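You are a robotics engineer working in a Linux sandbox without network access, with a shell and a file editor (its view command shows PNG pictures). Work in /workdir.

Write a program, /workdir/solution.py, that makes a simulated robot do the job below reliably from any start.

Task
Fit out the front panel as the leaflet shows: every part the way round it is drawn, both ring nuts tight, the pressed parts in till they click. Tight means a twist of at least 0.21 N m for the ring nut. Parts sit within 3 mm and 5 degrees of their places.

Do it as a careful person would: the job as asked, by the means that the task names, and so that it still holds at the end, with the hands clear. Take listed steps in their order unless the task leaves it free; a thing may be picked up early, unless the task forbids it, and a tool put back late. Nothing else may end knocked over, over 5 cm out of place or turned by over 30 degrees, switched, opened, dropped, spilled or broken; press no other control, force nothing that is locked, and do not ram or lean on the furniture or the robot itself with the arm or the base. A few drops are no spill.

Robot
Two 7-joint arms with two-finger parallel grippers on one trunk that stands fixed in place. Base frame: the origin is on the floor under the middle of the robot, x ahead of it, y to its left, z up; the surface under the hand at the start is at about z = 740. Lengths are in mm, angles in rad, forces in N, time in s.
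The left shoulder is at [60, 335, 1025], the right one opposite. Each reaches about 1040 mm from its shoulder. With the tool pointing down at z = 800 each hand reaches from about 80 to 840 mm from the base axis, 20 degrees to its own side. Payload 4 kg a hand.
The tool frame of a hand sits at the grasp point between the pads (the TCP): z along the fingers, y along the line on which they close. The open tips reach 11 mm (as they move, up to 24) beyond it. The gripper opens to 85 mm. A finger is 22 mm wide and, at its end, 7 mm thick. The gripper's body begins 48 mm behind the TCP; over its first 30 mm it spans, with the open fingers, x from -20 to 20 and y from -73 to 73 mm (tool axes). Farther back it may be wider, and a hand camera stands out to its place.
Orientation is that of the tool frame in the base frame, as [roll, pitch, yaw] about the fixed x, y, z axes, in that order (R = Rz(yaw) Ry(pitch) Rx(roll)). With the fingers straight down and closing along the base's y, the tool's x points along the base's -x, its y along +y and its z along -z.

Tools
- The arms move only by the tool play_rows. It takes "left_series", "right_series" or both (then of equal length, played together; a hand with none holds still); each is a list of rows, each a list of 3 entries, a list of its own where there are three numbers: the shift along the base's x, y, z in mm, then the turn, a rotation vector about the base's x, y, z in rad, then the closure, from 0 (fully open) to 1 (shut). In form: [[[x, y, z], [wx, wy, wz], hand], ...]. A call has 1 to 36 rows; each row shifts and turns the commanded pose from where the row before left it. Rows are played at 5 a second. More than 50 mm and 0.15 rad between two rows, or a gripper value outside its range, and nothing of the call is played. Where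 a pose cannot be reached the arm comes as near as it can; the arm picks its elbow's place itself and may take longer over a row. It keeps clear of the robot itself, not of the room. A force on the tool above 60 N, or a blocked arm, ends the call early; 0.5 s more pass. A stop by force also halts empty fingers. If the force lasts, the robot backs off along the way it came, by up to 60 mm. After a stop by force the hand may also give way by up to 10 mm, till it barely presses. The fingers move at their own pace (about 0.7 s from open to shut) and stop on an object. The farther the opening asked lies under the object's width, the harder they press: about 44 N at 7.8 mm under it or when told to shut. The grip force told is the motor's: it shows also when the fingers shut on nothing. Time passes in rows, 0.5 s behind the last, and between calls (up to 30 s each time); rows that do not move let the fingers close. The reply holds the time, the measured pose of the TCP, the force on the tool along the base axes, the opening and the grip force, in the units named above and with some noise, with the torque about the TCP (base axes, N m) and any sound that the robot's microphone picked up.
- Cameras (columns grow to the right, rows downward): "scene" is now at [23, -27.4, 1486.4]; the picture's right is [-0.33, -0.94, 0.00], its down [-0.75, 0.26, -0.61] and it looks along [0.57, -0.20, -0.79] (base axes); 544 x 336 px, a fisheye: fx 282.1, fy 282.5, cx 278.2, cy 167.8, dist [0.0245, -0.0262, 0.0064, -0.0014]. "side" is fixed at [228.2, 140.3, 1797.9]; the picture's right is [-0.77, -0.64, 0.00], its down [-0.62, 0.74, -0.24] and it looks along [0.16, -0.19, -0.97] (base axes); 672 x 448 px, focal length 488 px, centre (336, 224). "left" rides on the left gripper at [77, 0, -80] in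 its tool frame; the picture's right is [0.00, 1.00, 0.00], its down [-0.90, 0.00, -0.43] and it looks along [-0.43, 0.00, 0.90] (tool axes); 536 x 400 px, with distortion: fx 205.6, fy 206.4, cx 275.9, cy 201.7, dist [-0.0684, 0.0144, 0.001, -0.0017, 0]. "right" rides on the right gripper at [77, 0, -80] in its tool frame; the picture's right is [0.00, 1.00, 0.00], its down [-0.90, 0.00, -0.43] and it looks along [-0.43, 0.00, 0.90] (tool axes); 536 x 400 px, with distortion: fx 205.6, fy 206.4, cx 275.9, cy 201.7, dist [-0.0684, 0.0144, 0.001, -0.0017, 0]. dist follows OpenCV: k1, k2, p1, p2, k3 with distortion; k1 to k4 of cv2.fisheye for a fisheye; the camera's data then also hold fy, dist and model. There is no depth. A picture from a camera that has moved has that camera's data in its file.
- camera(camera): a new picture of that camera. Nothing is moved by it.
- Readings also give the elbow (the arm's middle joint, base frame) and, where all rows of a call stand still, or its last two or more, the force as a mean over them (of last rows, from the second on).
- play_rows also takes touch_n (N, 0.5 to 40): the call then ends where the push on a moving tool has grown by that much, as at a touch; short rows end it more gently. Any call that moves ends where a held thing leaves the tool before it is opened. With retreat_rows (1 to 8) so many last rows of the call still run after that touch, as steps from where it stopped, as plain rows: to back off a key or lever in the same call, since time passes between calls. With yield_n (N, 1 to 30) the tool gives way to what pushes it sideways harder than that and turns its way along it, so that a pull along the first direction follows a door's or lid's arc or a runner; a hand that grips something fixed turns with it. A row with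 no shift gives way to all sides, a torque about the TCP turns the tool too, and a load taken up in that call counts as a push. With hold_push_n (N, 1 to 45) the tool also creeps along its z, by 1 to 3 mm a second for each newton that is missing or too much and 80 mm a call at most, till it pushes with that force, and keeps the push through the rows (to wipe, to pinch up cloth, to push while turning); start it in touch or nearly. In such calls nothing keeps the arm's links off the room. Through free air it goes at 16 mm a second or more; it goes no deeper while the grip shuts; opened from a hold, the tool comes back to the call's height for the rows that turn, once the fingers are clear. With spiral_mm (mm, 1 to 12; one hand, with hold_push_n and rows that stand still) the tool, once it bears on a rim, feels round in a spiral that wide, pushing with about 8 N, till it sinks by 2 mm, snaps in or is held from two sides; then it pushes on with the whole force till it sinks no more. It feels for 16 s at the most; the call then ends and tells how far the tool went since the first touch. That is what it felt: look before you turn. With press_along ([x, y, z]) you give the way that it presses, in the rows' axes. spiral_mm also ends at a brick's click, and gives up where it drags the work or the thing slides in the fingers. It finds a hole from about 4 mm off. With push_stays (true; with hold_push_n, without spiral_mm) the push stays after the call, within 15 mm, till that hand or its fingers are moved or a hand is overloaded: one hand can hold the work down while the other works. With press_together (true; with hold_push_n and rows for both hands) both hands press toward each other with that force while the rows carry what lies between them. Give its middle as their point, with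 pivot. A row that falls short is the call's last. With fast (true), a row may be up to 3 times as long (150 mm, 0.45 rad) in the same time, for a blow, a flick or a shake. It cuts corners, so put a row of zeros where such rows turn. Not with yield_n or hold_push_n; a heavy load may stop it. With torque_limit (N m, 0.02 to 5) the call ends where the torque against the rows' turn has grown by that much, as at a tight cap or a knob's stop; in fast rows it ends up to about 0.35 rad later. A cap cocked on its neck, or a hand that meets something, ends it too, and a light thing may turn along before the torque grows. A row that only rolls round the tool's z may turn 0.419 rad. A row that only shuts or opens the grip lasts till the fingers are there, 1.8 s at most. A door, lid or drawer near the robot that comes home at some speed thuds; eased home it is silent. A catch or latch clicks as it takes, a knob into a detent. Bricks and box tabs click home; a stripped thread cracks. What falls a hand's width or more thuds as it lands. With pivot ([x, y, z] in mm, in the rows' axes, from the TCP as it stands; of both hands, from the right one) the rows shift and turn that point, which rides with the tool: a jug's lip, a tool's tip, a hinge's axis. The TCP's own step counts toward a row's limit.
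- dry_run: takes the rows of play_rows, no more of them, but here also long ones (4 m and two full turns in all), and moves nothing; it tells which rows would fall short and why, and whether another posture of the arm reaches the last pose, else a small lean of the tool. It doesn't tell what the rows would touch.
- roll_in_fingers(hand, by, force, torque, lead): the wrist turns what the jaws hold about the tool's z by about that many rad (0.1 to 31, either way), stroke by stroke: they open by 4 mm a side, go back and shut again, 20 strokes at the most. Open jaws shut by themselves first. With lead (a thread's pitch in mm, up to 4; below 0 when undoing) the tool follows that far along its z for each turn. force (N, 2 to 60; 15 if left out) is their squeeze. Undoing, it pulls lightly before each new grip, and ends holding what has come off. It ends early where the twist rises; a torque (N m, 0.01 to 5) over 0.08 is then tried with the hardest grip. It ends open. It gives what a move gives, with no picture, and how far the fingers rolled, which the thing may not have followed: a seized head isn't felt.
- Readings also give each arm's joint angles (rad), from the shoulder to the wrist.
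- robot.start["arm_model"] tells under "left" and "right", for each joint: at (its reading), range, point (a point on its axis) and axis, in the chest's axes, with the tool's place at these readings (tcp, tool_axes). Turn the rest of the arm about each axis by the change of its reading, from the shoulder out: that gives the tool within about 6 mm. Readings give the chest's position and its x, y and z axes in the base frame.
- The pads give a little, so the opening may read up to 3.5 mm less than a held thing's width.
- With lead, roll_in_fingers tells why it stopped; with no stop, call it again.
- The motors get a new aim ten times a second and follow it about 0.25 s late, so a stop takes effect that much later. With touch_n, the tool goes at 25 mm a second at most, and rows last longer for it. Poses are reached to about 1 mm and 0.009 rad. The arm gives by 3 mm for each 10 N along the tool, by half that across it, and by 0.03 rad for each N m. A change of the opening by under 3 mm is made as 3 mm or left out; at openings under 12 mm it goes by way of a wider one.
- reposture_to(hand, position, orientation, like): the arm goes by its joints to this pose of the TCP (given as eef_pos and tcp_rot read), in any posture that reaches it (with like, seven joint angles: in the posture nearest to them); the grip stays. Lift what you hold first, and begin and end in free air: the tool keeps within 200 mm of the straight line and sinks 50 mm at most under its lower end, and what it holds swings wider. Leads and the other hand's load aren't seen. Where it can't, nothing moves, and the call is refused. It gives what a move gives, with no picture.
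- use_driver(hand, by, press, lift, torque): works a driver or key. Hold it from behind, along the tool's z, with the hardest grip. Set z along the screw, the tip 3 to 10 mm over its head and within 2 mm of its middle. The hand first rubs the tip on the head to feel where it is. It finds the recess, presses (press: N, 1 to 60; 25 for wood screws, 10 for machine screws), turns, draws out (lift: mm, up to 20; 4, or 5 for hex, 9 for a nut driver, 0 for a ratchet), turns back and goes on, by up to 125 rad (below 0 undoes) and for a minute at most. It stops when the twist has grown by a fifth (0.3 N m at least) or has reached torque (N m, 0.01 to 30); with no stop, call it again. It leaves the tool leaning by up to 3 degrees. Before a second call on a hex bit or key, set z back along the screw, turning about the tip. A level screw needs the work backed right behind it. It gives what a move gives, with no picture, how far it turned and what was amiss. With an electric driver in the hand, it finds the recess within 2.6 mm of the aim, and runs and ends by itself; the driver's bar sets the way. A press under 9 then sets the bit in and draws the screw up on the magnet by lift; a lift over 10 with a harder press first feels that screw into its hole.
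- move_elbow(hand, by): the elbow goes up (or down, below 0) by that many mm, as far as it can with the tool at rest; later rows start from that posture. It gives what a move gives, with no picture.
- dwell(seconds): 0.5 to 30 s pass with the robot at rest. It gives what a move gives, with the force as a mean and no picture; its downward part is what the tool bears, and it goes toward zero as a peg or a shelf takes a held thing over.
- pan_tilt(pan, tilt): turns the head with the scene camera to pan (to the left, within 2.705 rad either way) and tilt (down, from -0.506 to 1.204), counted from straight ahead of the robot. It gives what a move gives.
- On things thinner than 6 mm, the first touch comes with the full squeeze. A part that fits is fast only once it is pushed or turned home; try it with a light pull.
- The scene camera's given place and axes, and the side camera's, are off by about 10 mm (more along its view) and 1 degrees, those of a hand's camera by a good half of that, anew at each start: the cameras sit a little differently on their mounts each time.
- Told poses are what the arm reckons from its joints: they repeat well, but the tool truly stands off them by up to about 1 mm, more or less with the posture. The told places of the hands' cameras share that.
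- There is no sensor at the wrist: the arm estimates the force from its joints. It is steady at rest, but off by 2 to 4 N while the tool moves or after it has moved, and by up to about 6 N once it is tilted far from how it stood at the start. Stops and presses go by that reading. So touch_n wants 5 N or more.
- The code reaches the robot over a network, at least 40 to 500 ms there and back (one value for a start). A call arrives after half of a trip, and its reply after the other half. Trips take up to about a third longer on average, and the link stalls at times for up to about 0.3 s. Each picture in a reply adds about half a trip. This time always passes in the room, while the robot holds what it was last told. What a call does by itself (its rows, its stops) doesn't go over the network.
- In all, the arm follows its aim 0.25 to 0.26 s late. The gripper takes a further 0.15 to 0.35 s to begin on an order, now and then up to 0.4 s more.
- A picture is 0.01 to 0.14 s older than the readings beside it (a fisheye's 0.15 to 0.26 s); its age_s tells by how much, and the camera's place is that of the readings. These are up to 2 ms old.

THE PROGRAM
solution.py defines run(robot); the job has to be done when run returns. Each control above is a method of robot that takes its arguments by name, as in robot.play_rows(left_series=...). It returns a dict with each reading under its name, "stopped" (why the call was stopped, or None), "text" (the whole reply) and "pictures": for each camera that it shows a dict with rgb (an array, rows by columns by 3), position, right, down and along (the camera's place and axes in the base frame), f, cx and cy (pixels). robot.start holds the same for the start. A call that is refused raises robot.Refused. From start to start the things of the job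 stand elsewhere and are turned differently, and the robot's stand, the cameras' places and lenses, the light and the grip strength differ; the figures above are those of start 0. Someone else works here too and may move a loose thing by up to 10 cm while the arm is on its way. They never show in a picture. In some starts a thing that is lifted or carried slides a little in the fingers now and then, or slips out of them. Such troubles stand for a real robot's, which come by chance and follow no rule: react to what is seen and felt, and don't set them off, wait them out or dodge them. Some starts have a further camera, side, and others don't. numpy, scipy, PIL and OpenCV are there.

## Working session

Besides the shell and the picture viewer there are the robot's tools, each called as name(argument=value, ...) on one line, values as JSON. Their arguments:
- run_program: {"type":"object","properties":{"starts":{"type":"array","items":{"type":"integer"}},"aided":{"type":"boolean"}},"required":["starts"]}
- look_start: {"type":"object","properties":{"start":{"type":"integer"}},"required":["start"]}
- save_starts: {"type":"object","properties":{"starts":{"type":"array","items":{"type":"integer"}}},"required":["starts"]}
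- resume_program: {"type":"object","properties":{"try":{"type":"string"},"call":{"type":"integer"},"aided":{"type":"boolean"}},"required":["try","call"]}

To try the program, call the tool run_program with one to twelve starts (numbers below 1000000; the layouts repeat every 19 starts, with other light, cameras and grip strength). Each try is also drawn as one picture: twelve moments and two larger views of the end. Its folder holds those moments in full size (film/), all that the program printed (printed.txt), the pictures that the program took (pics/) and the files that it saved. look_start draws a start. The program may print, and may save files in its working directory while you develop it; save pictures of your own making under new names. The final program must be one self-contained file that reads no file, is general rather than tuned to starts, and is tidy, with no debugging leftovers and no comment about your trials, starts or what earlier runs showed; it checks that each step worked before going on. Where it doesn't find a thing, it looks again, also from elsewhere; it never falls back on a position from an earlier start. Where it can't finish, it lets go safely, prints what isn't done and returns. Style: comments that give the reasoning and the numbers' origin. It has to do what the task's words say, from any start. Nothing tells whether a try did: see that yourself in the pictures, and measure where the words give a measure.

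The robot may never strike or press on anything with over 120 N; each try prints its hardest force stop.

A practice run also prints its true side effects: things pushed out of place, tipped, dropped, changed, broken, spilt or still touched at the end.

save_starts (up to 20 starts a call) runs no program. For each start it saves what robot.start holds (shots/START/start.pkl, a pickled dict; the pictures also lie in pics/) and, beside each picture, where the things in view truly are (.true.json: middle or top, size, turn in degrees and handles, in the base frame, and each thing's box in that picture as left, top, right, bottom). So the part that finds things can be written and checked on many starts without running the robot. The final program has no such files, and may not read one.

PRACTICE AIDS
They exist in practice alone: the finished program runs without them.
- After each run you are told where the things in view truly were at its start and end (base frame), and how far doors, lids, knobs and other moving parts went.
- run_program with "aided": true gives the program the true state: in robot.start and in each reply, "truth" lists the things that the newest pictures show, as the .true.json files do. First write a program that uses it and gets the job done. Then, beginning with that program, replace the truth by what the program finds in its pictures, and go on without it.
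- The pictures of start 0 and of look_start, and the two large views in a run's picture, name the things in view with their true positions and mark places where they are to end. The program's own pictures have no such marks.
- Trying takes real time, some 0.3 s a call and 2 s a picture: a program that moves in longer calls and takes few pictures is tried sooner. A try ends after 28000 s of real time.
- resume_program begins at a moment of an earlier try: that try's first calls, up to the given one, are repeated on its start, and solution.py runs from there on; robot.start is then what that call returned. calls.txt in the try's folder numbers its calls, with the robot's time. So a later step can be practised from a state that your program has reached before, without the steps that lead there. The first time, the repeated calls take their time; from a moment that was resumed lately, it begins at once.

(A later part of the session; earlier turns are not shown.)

```bash
cd /workdir; wc -l src/*.py; cat src/a_geometry.py src/b_shapes.py src/c_models.py
```

```text
    81 src/a_geometry.py
   160 src/b_shapes.py
   181 src/c_models.py
   187 src/d_views.py
    71 src/e1_relief.py
   298 src/e2_finding.py
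   265 src/f_arm.py
   243 src/g_plans.py
   501 src/h_job.py
  1987 total
import contextlib
import copy
import functools
import itertools
from collections import Counter

import cv2
import numpy as np
from scipy.ndimage import gaussian_filter1d, map_coordinates
from scipy.optimize import least_squares
from scipy.spatial.transform import Rotation

# --------------------------------------------------------------------------
# Frames. Poses are 4 x 4 matrices in mm. Planning is done in the bench frame:
# origin on the board under the plate's middle, x toward the leaflet, z up.
# --------------------------------------------------------------------------
X, Y, Z = np.eye(3)
DEG = np.pi / 180


def turn(vector):
    return cv2.Rodrigues(np.array(vector, float))[0]


def turn_of(matrix):
    return Rotation.from_matrix(matrix[:3, :3]).as_rotvec()


def pose(place=(0, 0, 0), axes=np.eye(3)):
    result = np.eye(4)
    result[:3, :3], result[:3, 3] = axes, place
    return result


def spun(vector):
    return pose(axes=turn(vector))


def inverse(frame):
    return pose(-frame[:3, 3] @ frame[:3, :3], frame[:3, :3].T)


def apply(frame, points):
    return np.asarray(points, float) @ frame[:3, :3].T + frame[:3, 3]


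def nudged(frame, step, about):
    """The frame shifted by step[:3] and turned by step[3:] about a point."""
    return pose(about + step[:3]) @ spun(step[3:]) @ pose(-about) @ frame


def raised(frame, height):
    return pose(Z * height) @ frame


def length(vector):
    return float(np.linalg.norm(vector))


def unit(vector):
    return vector / np.linalg.norm(vector, axis=-1, keepdims=True)


def angle_between(a, b):
    return float(np.arccos(np.clip(unit(a) @ unit(b), -1, 1)))


def wrapped(angle):
    return (angle + np.pi) % (2 * np.pi) - np.pi


def heading(vector):
    return float(np.arctan2(vector[1], vector[0]))


def corners(low, high):
    return np.array(list(itertools.product(*zip(low, high))), float)


def blurred(image, sigma):
    return cv2.GaussianBlur(image, (0, 0), sigma, borderType=cv2.BORDER_REPLICATE)


# --------------------------------------------------------------------------
# Shapes, drawn by casting rays. A part is found by making its drawing agree
# with the camera's picture, which works alike for every way it may lie.
# --------------------------------------------------------------------------
# RGB of upward faces in hand-camera pictures, scaled to a board of this colour.
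COLOURS = dict(
    unknown=(110, 110, 110), board=(170, 163, 140), table=(70, 112, 92),
    plate=(180, 175, 170), jig=(75, 88, 120), steel=(150, 148, 148),
    shade=(105, 100, 87), ink=(25, 24, 22), black=(60, 59, 57), grey=(78, 80, 81),
    white=(250, 245, 238), red=(202, 55, 49), blue=(75, 131, 209), brass=(195, 155, 70),
    green=(58, 175, 86), yellow=(265, 200, 48), magenta=(194, 104, 166),
    slats=(105, 52, 87), display=(95, 50, 51))
PAINT = {name: index for index, name in enumerate(COLOURS)}
TOPS = np.array(list(COLOURS.values()), np.float32)
SIDES = 0.42 * TOPS + 20  # the room is lit from above
FAR = 1e6


class Block:
    """A box, turned by `turned` about its middle, with a chamfered foot."""

    def __init__(self, paint, low, high, turned=(0, 0, 0), chamfer=None):
        low, high = np.minimum(low, high), np.maximum(low, high)
        half = (high - low) / 2
        normals, offsets = [*np.eye(3), *-np.eye(3)], [*half, *half]
        points = corners(-half, half)
        if chamfer:
            inward, upward = chamfer
            for side in (X, -X, Y, -Y):
                normals.append(unit(side * upward - Z * inward))
                offsets.append(normals[-1] @ (side * (half - inward) - Z * half))
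            points = np.vstack([corners(-half + Z * upward, half),
                                corners(-half + (X + Y) * inward, half - (X + Y) * inward)])
        frame = pose((low + high) / 2, turn(turned))
        self.paint = PAINT[paint]
        self.normals = np.array(normals) @ frame[:3, :3].T
        self.offsets = offsets + self.normals @ frame[:3, 3]
        self.points = apply(frame, points)

    def holds(self, points):
        return (self.normals @ points.T <= self.offsets[:, None]).all(0)

    def cast(self, eye, rays):
        """Per ray: the distance to the surface, its normal there and its paint."""
        slope = self.normals.astype(np.float32) @ rays.T + np.float32(1e-9)
        reach = (self.offsets - self.normals @ eye).astype(np.float32)[:, None] / slope
        entries = np.where(slope < 0, reach, 0)
        depth = entries.max(0)
        hit = np.flatnonzero((depth > 0) & (depth < np.where(slope > 0, reach, FAR).min(0)))
        return hit, depth[hit], self.normals[entries[:, hit].argmax(0)], self.paint


class Lathe:
    """A body of revolution. Its profile of (radius, z) runs outward along the
    bottom and then up; a name among the points sets the paint from there on."""

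    def __init__(self, *profile):
        self.segments, last = [], None
        for entry in profile:
            if isinstance(entry, str):
                paint = PAINT[entry]
                continue
            if last is not None:
                self.segments.append((*last, *entry, paint))
            last = entry
        self.table = np.array(self.segments, float)
        around = np.arange(24) * 15 * DEG
        self.points = np.array([(r * np.cos(a), r * np.sin(a), z)
                                for r, z in self.table[:, 2:4] for a in around])

    def cast(self, eye, rays):
        ex, ey, ez = map(float, eye)
        dx, dy, dz = np.ascontiguousarray(rays.T)
        a, b, c = dx * dx + dy * dy, ex * dx + ey * dy, ex * ex + ey * ey
        depth, which = np.full(len(rays), FAR, np.float32), np.zeros(len(rays), int)
        with np.errstate(all="ignore"):
            for index, (r0, z0, r1, z1, _) in enumerate(self.segments):
                if z0 == z1:
                    t = (z0 - ez) / dz
                    square = (a * t + 2 * b) * t + c
                    on = (square - r0 * r0) * (square - r1 * r1) <= 0
                else:
                    k = (r1 - r0) / (z1 - z0)
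                    r = r0 + k * (ez - z0)
                    qa, qb = a - k * k * dz * dz, b - k * r * dz
                    root = np.sqrt(qb * qb - qa * (c - r * r))
                    t = (-qb - root if z1 > z0 else root - qb) / qa
                    on = abs(ez - (z0 + z1) / 2 + t * dz) <= abs(z1 - z0) / 2
                on &= (t > 0) & (t < depth)
                depth[on], which[on] = t[on], index
        hit = np.flatnonzero(depth < FAR)
        r0, z0, r1, z1, paint = self.table[which[hit]].T
        outward = unit(eye[:2] + rays[hit, :2] * depth[hit, None] + 1e-9)
        return hit, depth[hit], unit(np.c_[outward * (z1 - z0)[:, None], r0 - r1]), paint


class Shape:
    """Solids; trim, which is drawn but bears no weight; and marks, which are
    blocks that only paint the surface lying inside them."""

    def __init__(self, *solids, trim=(), marks=()):
        self.solids, self.marks = (*solids, *trim), marks
        self.points = np.vstack([solid.points for solid in solids])
        self.low, self.high = self.points.min(0), self.points.max(0)
        self.middle = (self.low + self.high) / 2
        self.radius = np.linalg.norm(self.points - self.middle, axis=1).max()


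class Drawing:
    """What each ray meets first: its depth, its paint and how far it faces up."""

    def __init__(self, eye, rays, things=()):
        self.eye, self.size = eye, rays.shape[:-1]
        self.rays = rays.reshape(-1, 3).astype(np.float32)
        self.depth = np.full(len(self.rays), FAR, np.float32)
        self.paint = np.zeros(len(self.rays), int)
        self.up = np.ones(len(self.rays), np.float32)
        for shape, frame in things:
            self.add(shape, frame)

    def add(self, shape, frame):
        towards = apply(frame, shape.middle) - self.eye
        near = np.arange(len(self.rays))
        if length(towards) > shape.radius:
            limit = np.sqrt(towards @ towards - shape.radius ** 2)
            near = np.flatnonzero(self.rays @ towards >= limit)
        if not len(near):
            return
        eye = apply(inverse(frame), self.eye)
        rays = self.rays[near] @ frame[:3, :3].astype(np.float32)
        depth, paint, up = self.depth[near], self.paint[near], self.up[near]
        for solid in shape.solids:
            hit, reach, normals, paints = solid.cast(eye, rays)
            first = reach < depth[hit]
            hit = hit[first]
            depth[hit], up[hit] = reach[first], np.maximum(normals[first] @ frame[2, :3], 0)
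            paint[hit] = np.broadcast_to(paints, first.shape)[first]
        own = np.flatnonzero(depth < self.depth[near])
        points = eye + rays[own] * depth[own, None]
        for mark in shape.marks:
            paint[own[mark.holds(points)]] = mark.paint
        self.depth[near], self.paint[near], self.up[near] = depth, paint, up

    def including(self, shape, frame):
        other = copy.copy(self)
        other.depth, other.paint, other.up = self.depth.copy(), self.paint.copy(), self.up.copy()
        other.add(shape, frame)
        return other

    def painted(self, name):
        return (self.paint == PAINT[name]).reshape(self.size)

    def known(self):
        return ~self.painted("unknown")

    def colours(self, tops=TOPS, sides=SIDES):
        side = sides.take(self.paint, 0)
        return (side + (tops.take(self.paint, 0) - side) * self.up[:, None]).reshape(*self.size, 3)


# --------------------------------------------------------------------------
# The bench and the parts. Sizes are measured from hand-camera pictures. A
# part's frame lies in its foot, and has the bench's axes once it is fitted.
# --------------------------------------------------------------------------
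TABLE, PLATE, SOCKET_TOP = -15.0, 28.0, 48.0  # heights over the board
WALL = -620.0  # y of the wall that the table stands against
LEAFLET_FOOT, LEAFLET_HALF, LEAFLET_LEAN = 166, 212, 55 * DEG
# Cut-outs of the plate as (x, y, half length, half width).
LOUVRE_WINDOW, METER_WINDOW, SWITCH_WINDOW = (
    (-10, 0, 23.4, 53.4), (80, 22, 13.4, 22.9), (40, 0, 9.9, 6.8))


def box(paint, half_x, half_y, low, high, at=(0, 0), **options):
    return Block(paint, (at[0] - half_x, at[1] - half_y, low),
                 (at[0] + half_x, at[1] + half_y, high), **options)


def walls(paint, half_x, half_y, wall, low, high):
    return ([Block(paint, (s * half_x, -half_y - wall, low),
                   (s * (half_x + wall), half_y + wall, high)) for s in (1, -1)]
            + [Block(paint, (-half_x, s * half_y, low),
                     (half_x, s * (half_y + wall), high)) for s in (1, -1)])


def fixed_things():
    table = Shape(Block("table", (-190, WALL, -45), (450, 600, TABLE)),
                  Block("board", (-185, -320, TABLE), (370, 320, 0)),
                  marks=[box("shade", 104, 64, -1, 1)])
    leaflet = Shape(Block("unknown", (0, -LEAFLET_HALF, -6), (325, LEAFLET_HALF, 0)))
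    things = [(leaflet, pose(X * LEAFLET_FOOT, turn(-Y * LEAFLET_LEAN))), (table, pose())]
    # The plate in strips along x, each either whole or beside a cut-out.
    strips, start = [], -110
    for x, y, half_x, half_y in (LOUVRE_WINDOW, SWITCH_WINDOW, METER_WINDOW, (106, 0, 4, 12)):
        strips += [Block("plate", (start, -70, PLATE - 1.5), (x - half_x, 70, PLATE))]
        strips += [Block("plate", (x - half_x, y + s * half_y, PLATE - 1.5),
                         (x + half_x, s * 70, PLATE)) for s in (1, -1)]
        start = x + half_x
    holes = [box("shade", 3.8, 3.8, PLATE - 1, PLATE + 1, (80, y)) for y in (-26, -52)]
    things.append((Shape(*strips, marks=holes), pose()))
    socket = Shape(Lathe("brass", (0, 0), (8, 0), (8, 19), (7.3, 20), (4.8, 20),
                         (4.8, 8), "shade", (0, 8)))
    shaft = Shape(Lathe("steel", (0, 0), (4.5, 0), (4.5, 7), (3, 7), (3, 20), (0, 20)))
    for s in (1, -1):
        things += [(socket, pose((-72, s * 40, PLATE))), (shaft, pose((40, s * 42, PLATE))),
                   (Shape(box("jig", 4, 6, 0, 30)), pose((s * 114.5, 0, 0))),
                   (Shape(box("jig", 6, 4, 0, 30)), pose((0, s * 74.5, 0)))]
        for t in (1, -1):
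            things.append((Shape(Block("jig", (s * 94, t * 70.5, 0), (s * 119, t * 79, 30)),
                                 Block("jig", (s * 110.5, t * 54, 0), (s * 119, t * 79, 30)),
                                 Block("jig", (s * 94, t * 54, 0), (s * 111, t * 71, 25))),
                           pose()))
    # The holders left of the plate: place, half the pocket, height.
    for x, y, half_x, half_y, high in ((-10, 165, 13.4, 22.9, 19), (-10, 250, 9.9, 6.8, 16),
                                       (-85, 140, 4.1, 4.1, 17), (-85, 190, 4.1, 4.1, 17),
                                       (-85, 240, 4.8, 4.8, 12), (-85, 290, 4.8, 4.8, 12)):
        holder = Shape(box("shade", half_x, half_y, 0, 0.1), *walls("jig", half_x, half_y, 5, 0, high),
                       marks=[box("shade", half_x + 0.1, half_y + 0.1, 0, high - 4)])
        things.append((holder, pose((x, y, 0))))
    return things


class Kind:
    """A sort of part.

    head: the heights between which it is widest, and so is gripped.
    entry: how high over its final place it meets its hole or pin.
    proud: how high it rests there until it is pressed or screwed home.
    keyed: whether its turn about its own axis matters.
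    press: the opening and height at which fingertips press it home, if so.
    rests: the directions in the part that can point up when it lies loose.
    """

    def __init__(self, name, shape, head, entry, proud=1, keyed=False, press=None, rests=(Z, -Z, X)):
        self.name, self.shape, self.head = name, shape, head
        self.entry, self.proud, self.keyed, self.press = entry, proud, keyed, press
        self.rests = [unit(np.array(up, float)) for up in rests]
        self.round = isinstance(shape.solids[0], Lathe)
        self.half = -shape.low[:2]

    def lying(self, axes, spot):
        """Its pose with these axes, touching a surface, its middle over a spot on that."""
        height = ((self.shape.middle - self.shape.points) @ axes[2]).max()
        return pose(spot + Z * height - axes @ self.shape.middle, axes)

    def resting(self, up, yaw, spot):
        ahead = unit(np.cross(up, X if abs(up[0]) < 0.7 else Y))
        return self.lying(turn(Z * yaw) @ np.array([ahead, np.cross(up, ahead), up]), spot)


def ring(paint, inner, outer, high, marks=()):
    # The dark in its bore is drawn as a disc, 1 mm up so that the floor never hides it.
    return Shape(Lathe(paint, (inner, 1), (inner, 0), (outer, 0), (outer, high), (inner, high),
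                       (inner, 1), "shade", (0, 1)), marks=marks)


def scale_ring(paint):
    # Eleven ticks 27 degrees apart; the middle and end ones are longer.
    ticks = []
    for index in range(-5, 6):
        half, angle = (1.9 if index % 5 == 0 else 1.2), index * 27 * DEG
        ticks.append(box("ink", half, 0.45, 7.9, 8.1, turned=Z * angle,
                         at=(15.6 - half) * np.array([np.cos(angle), np.sin(angle)])))
    return Kind(f"{paint} scale ring", ring(paint, 4.8, 16, 8, ticks), (0, 8), 20,
                keyed=True, press=(15, 8))


def lamp(paint):
    shape = Shape(Lathe("black", (0, 0), (2.6, 0), (3.7, 2.7), (3.7, 15), (6.5, 15), (6.5, 19),
                        paint, (6.4, 24.8), (5.1, 27.2), (3.5, 28), (0, 28)))
    return Kind(f"{paint} lamp", shape, (15, 26), 15, press=(0, 28))


BLACK_RING, RED_RING = (
    Kind(f"{paint} insulating ring", ring(paint, 8.5, 15, 9), (0, 9), 20, 0, rests=(Z, X))
    for paint in ("black", "red"))
NUT = Kind("ring nut", ring("brass", 8.5, 14, 10), (0, 10), 11, 4, rests=(Z, X))
CAP = Kind("dust cap", Shape(Lathe("grey", (0, 0), (3.3, 0), (4.5, 2.5), (4.5, 10), (8, 10),
                                   (8, 21), (0, 21))), (10, 21), 10, press=(0, 21))
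LOUVRE = Kind("vent louvre",
              Shape(*walls("magenta", 21, 51, 7, 6.5, 20), box("slats", 23, 53, 0, 17),
                    marks=[box("white", 2.3, 14, 19.9, 20.1, (24.7, 0))]),
              (8, 20), 6.5, keyed=True, press=(42, 20), rests=(Z, -Z, X, -X))
SWITCH = Kind("rocker switch",
              Shape(box("black", 9.5, 6.4, 0, 14, chamfer=(1.2, 2.5)),
                    box("black", 10.5, 7.3, 14, 23),
                    box("red", 8.2, 5, 20, 25.1, turned=-Y * 0.2),
                    marks=[box("white", 2.5, 0.8, 25, 28, (3.8, 0))]),
              (14, 23), 14, keyed=True, press=(11, 23),
              rests=(Z, (-0.17, 0, -1), (0, 1, 0.08), (0, -1, 0.08), (1, 0, 0.08), (-1, 0, 0.08)))
METER = Kind("current meter",
             Shape(box("black", 13, 22.5, 0, 17, chamfer=(1.2, 2.5)),
                   box("black", 14.4, 24, 17, 27),
                   marks=[box("white", 1.8, 20.2, 26.9, 27.1, (-11.4, 0)),
                          box("display", 9, 20.2, 26.9, 27.1, (1.8, 0)),
                          box("unknown", 3.8, 14.5, 26.9, 27.1, (1.7, 0))]),
             (17, 27), 17, keyed=True, press=(0, 27),
             rests=(Z, -Z, (1, 0, 0.1), (-1, 0, 0.1), (0, 1, 0.1), (0, -1, 0.1)))
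GREEN_LAMP, YELLOW_LAMP = lamp("green"), lamp("yellow")
WHITE_SCALE, BLUE_SCALE = scale_ring("white"), scale_ring("blue")
KNOB = Kind("pointer knob",
            Shape(Lathe("ink", (0, 0), (3.2, 0), "black", (10.2, 0), (10.2, 16), (8, 16),
                        "yellow", (8, 17.4), (0, 17.4)),
                  box("white", 0.85, 0.9, 1, 15, (9.85, 0)),
                  trim=[box("ink", 3.45, 0.6, 16, 18.6, (4.75, 0))]),
            (0, 16), 12, keyed=True, press=(0, 17))

# The leaflet's steps in their order, with the place of each part's foot.
STEPS = [(BLACK_RING, (-72, 40, 28)), (RED_RING, (-72, -40, 28)),
         (NUT, (-72, 40, 37)), (NUT, (-72, -40, 37)),
         (CAP, (-72, 40, 38)), (CAP, (-72, -40, 38)),
         (LOUVRE, (-10, 0, 21.5)), (SWITCH, (40, 0, 14)), (METER, (80, 22, 11)),
         (GREEN_LAMP, (80, -26, 13)), (YELLOW_LAMP, (80, -52, 13)),
         (WHITE_SCALE, (40, 42, 28)), (BLUE_SCALE, (40, -42, 28)),
         (KNOB, (40, 42, 36)), (KNOB, (40, -42, 36))]
KINDS = list(dict.fromkeys(kind for kind, _ in STEPS))


def floor_at(points):
    """Height of the table, the board or the plate at these places."""
    x, y = np.moveaxis(abs(np.asarray(points)[..., :2]), -1, 0)
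    return np.where((x < 110) & (y < 70), PLATE, np.where(y < 320, 0.0, TABLE))


def tip_reach(opening):
    """How far the fingertips stand beyond the TCP: they swing on 55 mm links."""
    return np.sqrt(55 ** 2 - ((opening - 13) / 2) ** 2) - 30.6


def gripper_shape(opening):
    """The hand in its tool frame: pads, their backs, knuckles, links, body, camera."""
    tip, gap = tip_reach(opening), opening / 2
    finger = (((-11, gap, tip - 38), (11, gap + 7.5, tip)),
              ((-8, gap + 7.5, tip - 40), (8, gap + 13.5, tip - 5.5)),
              ((-16, gap, tip - 60), (16, gap + 32, tip - 36)),
              ((-20, min(gap, 22), -80), (20, gap * 0.3 + 61, tip - 55)))
    blocks = [np.multiply(block, (1, side, 1)) for block in finger for side in (1, -1)]
    blocks += [((-39, -45, -330), (39, 45, -63)), ((-56, -25, -118), (-39, 25, -74)),
               ((39, -22, -112), (97, 22, -81)), ((39, -48, -175), (78, 48, -140))]
    return Shape(*(Block("unknown", *block) for block in blocks))
```

```bash
cd /workdir; cat src/h_job.py | head -420
```

```text
# --------------------------------------------------------------------------
# The job.
# --------------------------------------------------------------------------
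class Job:
    def __init__(self, robot):
        self.robot = robot
        self.arms = [Arm(robot, "left"), Arm(robot, "right")]
        self.loose, self.fitted = [], []
        self.busy = None  # the arm that is over the bench
        self.held = None  # the move under way
        self.surveys = 0

    def parts(self, *without):
        return [(part.kind.shape, part.frame) for part in self.fitted + self.loose if part not in without]

    def things(self, *without):
        return FIXED + self.parts(*without)

    def relief(self, *without):
        return Relief(self.parts(*without), BARE)

    # ---- Getting about ----

    def travel(self, arm, goal, work=None, load=np.zeros((0, 3))):
        """Takes the hand over everything to `goal`, in a posture that suits the
        pose `work` below it. `load` holds a carried part's points in tool axes."""
        if self.busy not in (None, arm):
            self.park(self.busy)
        self.busy = arm
        points = np.vstack([*hand_points(round(arm.opening)), load])
        try:
            arm.cross(goal, goal if work is None else work, points, self.relief())
        except NoWay:
            arm.cross(arm.home, arm.home, points, self.relief())
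            arm.cross(goal, goal if work is None else work, points, self.relief())

    def park(self, arm):
        self.busy = arm
        self.travel(arm, arm.home)
        self.busy = None

    # ---- Finding the bench ----

    def find_bench(self):
        """Places the bench to about 3 cm by the head's camera."""
        # The search starts within reach ahead, on the 15 mm board on the table at z = 740.
        guess = pose((480, 0, 755))
        for pan, tilt in ((0, 1.0), (0.4, 0.9), (-0.4, 0.9), (0, 0.7)):
            self.robot.pan_tilt(pan=pan, tilt=tilt)
            picture = self.robot.camera(camera="scene")["pictures"]["scene"]
            view = View(picture, inverse(guess) @ camera_pose(picture))
            agreement, middle, yaw = match_bench(view, 200, np.arange(-5, 6) * 4 * DEG)
            if agreement > 0.55:
                for arm in self.arms:
                    arm.bench = guess @ pose(middle * (1, 1, 0), turn(Z * yaw))
                return
        raise Trouble("the bench is not in sight")

    def calibrate(self, arm):
        """Finds the bench as this arm reckons it, and how its camera sits. Views
        from all round tell the two apart; a touch on the plate gives the height."""
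        arm.grip(OPEN)
        views, tools = [], []
        for yaw, side, height in ((90, 0, 160), (150, 100, 120), (210, -100, 160),
                                  (270, 0, 110), (330, -100, 160), (30, 100, 120)):
            axes = pointing_down(yaw * DEG * arm.sign)
            tool = pose((0, side * arm.sign, height) - 35 * axes[:, 0], axes)
            if arm.strain(tool, 0) < np.inf:
                self.travel(arm, tool)
                views.append(arm.look())
                tools.append(arm.told)
        first = arm.bench

        def place(values):
            arm.bench = first @ pose(values[:3], turn(Z * values[3]))
            arm.mount = pose(values[4:7], turn(values[7:]))
            for view, told in zip(views, tools):
                view.frame = inverse(arm.bench) @ camera_pose(view.picture) @ arm.mount
                view.hand = [(view.hand[0][0], inverse(arm.bench) @ told)]

        def errors(values):
            place(values)
            off = [view.pixels(Z * PLATE) - pixel for view, pixel in zip(views, middles)]
            return np.r_[np.ravel(off) / 2, values / spread]

        # The task gives the cameras' errors: 6 mm and 0.6 degrees.
        spread = np.array([30, 30, 4, 0.04, 6, 6, 6, 0.011, 0.011, 0.011])
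        middles = [view.pixels(match_bench(view, 60)[1]) for view in views]
        values = least_squares(errors, 0 * spread, x_scale=spread, loss="soft_l1").x
        values, count = fit_to_plate(views, FIXED, place, values, spread, (10, 6, 3, 2))
        if len(views) < 3 or count < 60 * len(views):
            raise Trouble("the plate is not clearly seen")
        # Between the two sockets the plate is bare.
        arm.grip(0)
        spot = np.array([-72, 0, PLATE + tip_reach(0)])
        touch = min((pose(spot, pointing_down(yaw)) for yaw in (0, np.pi)), key=arm.strain)
        self.travel(arm, raised(touch, 45), touch)
        arm.line(raised(touch, 16))
        if not arm.feel(raised(touch, -18)):
            raise Trouble("the plate is not where it is seen")
        first, spread[2] = raised(first, values[2] + arm.tool[2, 3] - spot[2]), 0.01
        arm.slide(Z * 50)
        arm.grip(OPEN)
        values[2] = 0
        fit_to_plate(views, FIXED, place, values, spread, (10, 6, 3, 2, 2))
        arm.calibrated = arm.bench

    # ---- Looking for parts ----

    def look(self, arm, over_plate=False):
        """A picture. Over the plate it also sets right the millimetre by which
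        the arm's reckoning is off in its present posture."""
        arm.bench = arm.calibrated
        view, things = arm.look(), self.things()
        view.balance(things)
        if over_plate:
            if self.held:
                things = things + [(self.held.part.kind.shape, arm.tool @ inverse(self.held.grasp))]
            frame, (hand, tool) = view.frame, view.hand[0]

            def place(values):
                error = nudged(pose(), values, frame[:3, 3])
                view.frame, view.hand = error @ frame, [(hand, error @ tool)]
                arm.bench = arm.calibrated @ inverse(error)

            spread = np.repeat([0.5, 0.002], 3)
            if fit_to_plate([view], things, place, 0 * spread, spread, (5, 3, 2))[1] < 25:
                place(0 * spread)
        return view

    def viewpoint(self, arm, spot, height, offsets):
        """The cost of, and the poses for, views that have a spot at these places in
        the tool's x and y. Close under the shoulder the hand has to lean."""
        outward = unit((spot - apply(inverse(arm.bench), arm.shoulder)) * (1, 1, 0))
        points, relief, choices = np.vstack(hand_points(OPEN)), self.relief(), []
        for yaw, lean in itertools.product(np.arange(12) * 30 * DEG, (0, 15 * DEG, -15 * DEG)):
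            axes = turn(np.cross(Z, outward) * lean) @ pointing_down(yaw)
            tools = [pose(spot - axes @ (*offset, height), axes) for offset in offsets]
            rise = [max(12 - relief.room(tool, points, 16), 0) for tool in tools]
            tools = [raised(tool, up) for tool, up in zip(tools, rise)]
            cost = (max(arm.strain(tool, 0) for tool in tools) + max(rise) / 50 + 3 * abs(lean)
                    + 0.1 * length(turn_of(tools[0] @ inverse(arm.tool))) + 0.3 * (arm is not self.busy))
            choices.append((cost, tools))
        return min(choices, key=lambda choice: choice[0])

    def views_of(self, spot, height, offsets, arms, over_plate=False):
        (cost, tools), arm = min(((self.viewpoint(arm, spot, height, offsets), arm) for arm in arms),
                                 key=lambda choice: choice[0][0])
        views = []
        for tool in tools if cost < np.inf else []:
            self.travel(arm, tool)
            if arm.opening < OPEN - 3:
                arm.grip(OPEN)
            views.append(self.look(arm, over_plate))
        return views

    def review(self, views, centre, half, doubted=None):
        """Brings the list of loose parts up to date in a region."""
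        for part in [part for part in self.loose if (abs(part.middle - centre)[:2] < half).all()]:
            things = self.things(part)
            seen = best_views(views, part.middle * (1, 1, 0), things)
            if seen and part is not doubted:
                study = Study(part, seen, things, fine=False)
                part.frame = study.fit(part.frame, RESTING, rounds=3)
                part.belief = study.belief(part.frame)
            if part is doubted or part.belief < 0.18:
                self.loose.remove(part)
        missing = Counter(kind for kind, _ in STEPS) - Counter(part.kind for part in self.loose + self.fitted)
        found = find_parts(views, centre, half, self.things(), missing)
        self.loose += sorted(found, key=lambda part: -part.belief)

    def survey(self):
        """Looks over the whole table, each time from other places."""
        aside = 35 * turn(Z * 2.4 * self.surveys) @ X * (self.surveys > 0)
        self.surveys += 1
        views = []
        for arm in sorted(self.arms, key=lambda arm: arm is not self.busy):
            for x, y in ((60, 90), (-40, 90), (-150, 60), (-120, 230), (-120, 380), (60, 380), (60, 230)):
                views += self.views_of(np.array([x, y * arm.sign, 0]) + aside, 150, [(50, 0)], [arm])
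        self.review(views, -10 * X, (176, 480))

    def find(self, kind, seat):
        """A part of this kind, just seen from near: the one handled last, if any."""
        for _ in range(4):
            if not any(part.kind is kind for part in self.loose):
                self.survey()
            if not any(part.kind is kind for part in self.loose):
                # From afar, a dark part in its hole looks like the hole.
                self.loose.append(Part(kind, raised(pose(seat), kind.proud)))
            part = next(part for part in self.loose if part.kind is kind)
            spot = np.r_[part.middle[:2], max(floor_at(part.middle), 0)]
            # Three views 70 mm apart give a part's height to about half a millimetre.
            views = self.views_of(spot, 60, [(65, 35), (65, -35), (5, 0)], self.arms, spot[2] == PLATE)
            if views and part.near(seat, 5):
                refine(part, views, self.things(part))
                # Here it only has to be told from an empty seat, which scores zero or less.
                if part.belief > 0.07:
                    return part
            self.review(views, spot, 60, doubted=part)
            for part in self.loose:
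                if part.kind is kind and length((part.middle - spot)[:2]) < 30:
                    refine(part, views, self.things(part))
                    self.loose.insert(0, self.loose.pop(self.loose.index(part)))
                    return part
        return None

    # ---- Moving a part ----

    def pick(self, move):
        arm, part = move.arm, move.part
        tool = part.frame @ move.grasp
        back = unit(Z - tool[:3, 1] * tool[2, 1])
        self.travel(arm, pose(back * 40) @ tool, tool)
        arm.grip(move.opening)
        # A last look, with this hand's own camera, in case the part has been moved.
        view = self.look(arm, floor_at(part.middle) == PLATE)
        study = Study(part, [view], self.things(part), fine=True)
        frame = study.fit(part.frame, RESTING * (0.3, 0.3, 0.5, 1, 1, 0.1))
        if (study.belief(frame) < min(0.15, 0.4 * part.belief)
                or length((frame - part.frame) @ (*part.kind.shape.middle, 1)) > 3):
            raise Trouble("the part is no longer where it was")
        part.frame, tool = frame, frame @ move.grasp
        for height, step in ((14, 3), (6, 2), (0, 1.5)):
            if arm.feel(pose(back * height) @ tool, step):
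                arm.slide(back * 0.8)
                break
        if (arm.tool - tool)[2, 3] > 2.8:
            raise Trouble("the fingers met something")
        arm.grip(0)
        if not move.gripped():
            raise Trouble("the fingers did not close on the part as planned")
        self.loose.remove(part)
        self.held = move
        arm.slide(back * 30, step=4)
        self.forget_clicks()

    def carry(self, move, frame, height):
        """Takes the held part to `height` over a pose."""
        self.travel(move.arm, raised(frame, height) @ move.grasp, frame @ move.grasp,
                    apply(inverse(move.grasp), move.part.kind.shape.points))

    def check_hold(self, move):
        """Sees how the part sits in the fingers."""
        arm, view = move.arm, self.look(move.arm, move.purpose == "fit")
        if arm.opening < 4:
            raise Lost("the fingers are empty")
        if not move.gripped():
            raise Trouble("the part has slid in the fingers")
        if move.hold.exact:
            part = Part(move.part.kind, arm.tool @ inverse(move.grasp))
            study = Study(part, [view], self.things(), fine=True)
            frame = study.fit(part.frame, HELD, arm.tool[:3, :3])
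            move.grasp = inverse(frame) @ arm.tool

    def let_go(self, frame):
        """Opens the fingers just clear of the part, now expected at `frame`, and lifts them away."""
        move, self.held = self.held, None
        move.part.frame = frame
        self.loose.insert(0, move.part)
        move.arm.grip(max(move.hold.width, move.arm.opening) + 2 * RELEASE_GAP)
        move.arm.slide(Z * 35, step=5)

    def set_down(self, move):
        arm = move.arm
        self.carry(move, move.goal, move.drop + 15)
        self.check_hold(move)
        arm.feel(raised(move.goal, move.drop - 3 * (move.drop < 1)) @ move.grasp)
        if (arm.tool @ inverse(move.grasp) - move.goal)[2, 3] > move.drop + 4:
            raise Trouble("something is in the way of the part")
        self.let_go(move.goal)

    def insert(self, move):
        arm, kind = move.arm, move.part.kind

        def height():
            return (arm.tool @ inverse(move.grasp) - move.goal)[2, 3]

        for _ in range(2):
            self.carry(move, move.goal, kind.entry + 11)
            self.check_hold(move)
            # Friction shifts the arm as it starts downward, so the aim is set right
            # in stages. Inside the hole it only sinks, and lets the hole guide it.
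            if not any(arm.feel(raised(move.goal, kind.entry + above) @ move.grasp) for above in (7, 4, 1.5)):
                arm.feel(raised(arm.tool, move.drop - height() - (move.drop < 1)))
            if height() > max(move.drop, kind.proud) + 2:
                arm.pause(3, hold_push_n=10, spiral_mm=4, press_along=(-arm.bench[:3, 2]).tolist())
            if height() < kind.entry - 3.5:
                self.let_go(raised(move.goal, kind.proud))
                return
            arm.slide(Z * 12, step=4)
        raise Trouble("the part does not go in")

    def drag(self, part, arm, tool, stroke):
        """Draws a part along the floor under the fingertips; the pads grip better than the board."""
        self.travel(arm, raised(tool, 45), tool)
        arm.grip(0)
        if arm.feel(raised(tool, 6), step=3) or not arm.feel(raised(tool, -6)):
            raise Trouble("the fingertips did not land on the part")
        arm.pause(3, hold_push_n=8)
        arm.slide(stroke, step=2.5, hold_push_n=8)
        arm.slide(Z * 45, step=8)
        part.frame = pose(stroke) @ part.frame

    def recover(self, trouble):
        """Leaves the hand empty and clear: a part still held goes back where it was,
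        or failing that is set down where it is."""
        arm, move = self.busy, self.held
        if move and not isinstance(trouble, Lost):
            frame = move.part.frame
            with contextlib.suppress(Trouble):
                if length((arm.tool - frame @ move.grasp)[:2, 3]) > 3:
                    arm.slide(Z * 20, step=4)
                    self.carry(move, frame, 30)
            frame = arm.tool @ inverse(move.grasp)
            lowest = apply(frame, move.part.kind.shape.points)[:, 2].min()
            with contextlib.suppress(Trouble):
                arm.feel(raised(arm.tool, floor_at(frame[:3, 3]) - lowest - 2), step=2)
        with contextlib.suppress(Trouble):
            if move:
                self.let_go(Part(move.part.kind, arm.tool @ inverse(move.grasp)).settled())
            elif arm and arm.tool[2, 3] < 100:
                if arm.closure == 1 and arm.opening > 4:
                    arm.grip(arm.opening + 9)
                arm.slide(Z * 40, step=8)

    # ---- Making a part fast ----

    def reach_over(self, part, seat, opening, tips, yaws):
        """Brings the fingers, pointing down, to 8 mm over the height `tips` at a
        seat. Gives the arm and the pose that has the fingertips at that height."""
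        relief, points = self.relief(part), np.vstack(hand_points(opening))
        choices = [(arm, pose((*seat[:2], tips + tip_reach(opening)), pointing_down(yaw * DEG)))
                   for arm in self.arms for yaw in yaws]
        arm, tool = min(choices, key=lambda choice: (
            choice[0].strain(choice[1]) + 0.5 * (choice[0] is not self.busy)
            + 0.1 * length(turn_of(choice[1] @ inverse(choice[0].tool)))
            + 2 * max(2 - relief.room(choice[1], points, 3), 0)))
        self.travel(arm, raised(tool, 45), tool)
        self.look(arm, over_plate=True)
        arm.grip(opening)
        for height, step in ((14, 4), (8, 2)):
            if arm.feel(raised(tool, height + part.frame[2, 3] - seat[2]), step):
                raise Trouble("the fingers met something")
        return arm, tool

    def straddle(self, part, seat, gap, proud):
        """Lowers the open fingers on either side of a ring that stands `proud` over its seat."""
        width = 2 * part.kind.half[0]
        # The tips extend as the fingers shut, and stay 2.5 mm clear of what is under the ring.
        tips = seat[2] + 2.5 + tip_reach(width) - tip_reach(width + 2 * gap)
        arm, tool = self.reach_over(part, seat, width + 2 * gap, tips, range(0, 360, 30))
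        if arm.feel(raised(tool, proud)):
            raise Trouble("the fingers met something")
        return arm

    def land_on(self, part, seat):
        """Sets the fingertips on top of a part at its seat, and gives the arm."""
        kind = part.kind
        opening, top = kind.press
        # The fingers stand on the long sides of a box's rim.
        yaws = range(0, 360, 30) if kind.round else (0, 180) if kind.half[0] > kind.half[1] else (90, 270)
        arm, tool = self.reach_over(part, seat, opening, seat[2] + top, yaws)
        # The arm gives 3 mm for 10 N, so the aim lies well under the top.
        if not arm.feel(raised(tool, -8), step=0.7):
            raise Trouble("the fingers found nothing to press")
        return arm

    def press(self, part, seat, gripped):
        """Presses a little harder each time until it clicks: with the
        fingertips on top, or `gripped` by its sides so that it cannot turn."""
        arm = self.straddle(part, seat, 3, part.kind.proud) if gripped else self.land_on(part, seat)
        if gripped:
            arm.grip(0)
        start, idle, strayed = arm.tool, arm.force, np.zeros(3)
        # Push fits take up to 45 N; a gripped part slides in the pads beyond 35.
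        for force in range(5, 36 if gripped else 46, 5):
            # Under load the arm bows outward, which would tip a lamp till it jams. So it is drawn
            # back by as much as it has strayed, or would if the part gave way: 1.5 mm for 10 N.
            stray = (arm.tool - start)[:3, 3] - 0.15 * (arm.force - idle) @ arm.bench[:3, :3]
            arm.play([(stray * (-0.2, -0.2, 0), 0 * Z)] * 5, hold_push_n=force)
            strayed += stray
            if self.clicked():
                break
        if not (gripped or self.clicked()):
            # The push's estimate may be 4 N too high.
            arm.slide(-Z * 2.5, step=0.5)
        arm.play([(strayed * (share, share, 0), 0 * Z) for share in (0.5, 0.3, 0.2, 0, 0)], hold_push_n=1)
        # Fingertips that have bent inward under the load may pinch the part, so they open first.
        if not gripped:
            arm.slide(Z * 1.5)
        if arm.opening > 4:
            arm.grip(arm.opening + 8)
        arm.slide(Z * 55, step=8)
        if not self.clicked():
            raise Trouble("it did not click")

    def clicked(self):
        return any(arm.clicked for arm in self.arms)

    def forget_clicks(self):
        for arm in self.arms:
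            arm.clicked = False

    def tighten(self, part, seat):
        """Screws a nut down its last 4 mm of 1.5 mm thread, to 0.35 N m: the task
        asks for 0.21, and the wrist's torque is only an estimate."""
        arm = self.straddle(part, seat, 5, max(part.frame[2, 3] - seat[2], 0))
        tight = False
        for _ in range(4):
            reply = arm.read(self.robot.roll_in_fingers(hand=arm.side, by=31, force=15, torque=0.35, lead=1.5))
            tight = "torque asked for" in reply["text"]
            if tight:
                break
        arm.grip(2 * NUT.half[0] + 10)
        arm.slide(Z * 45, step=8)
        return tight

    # ---- The steps ----
```

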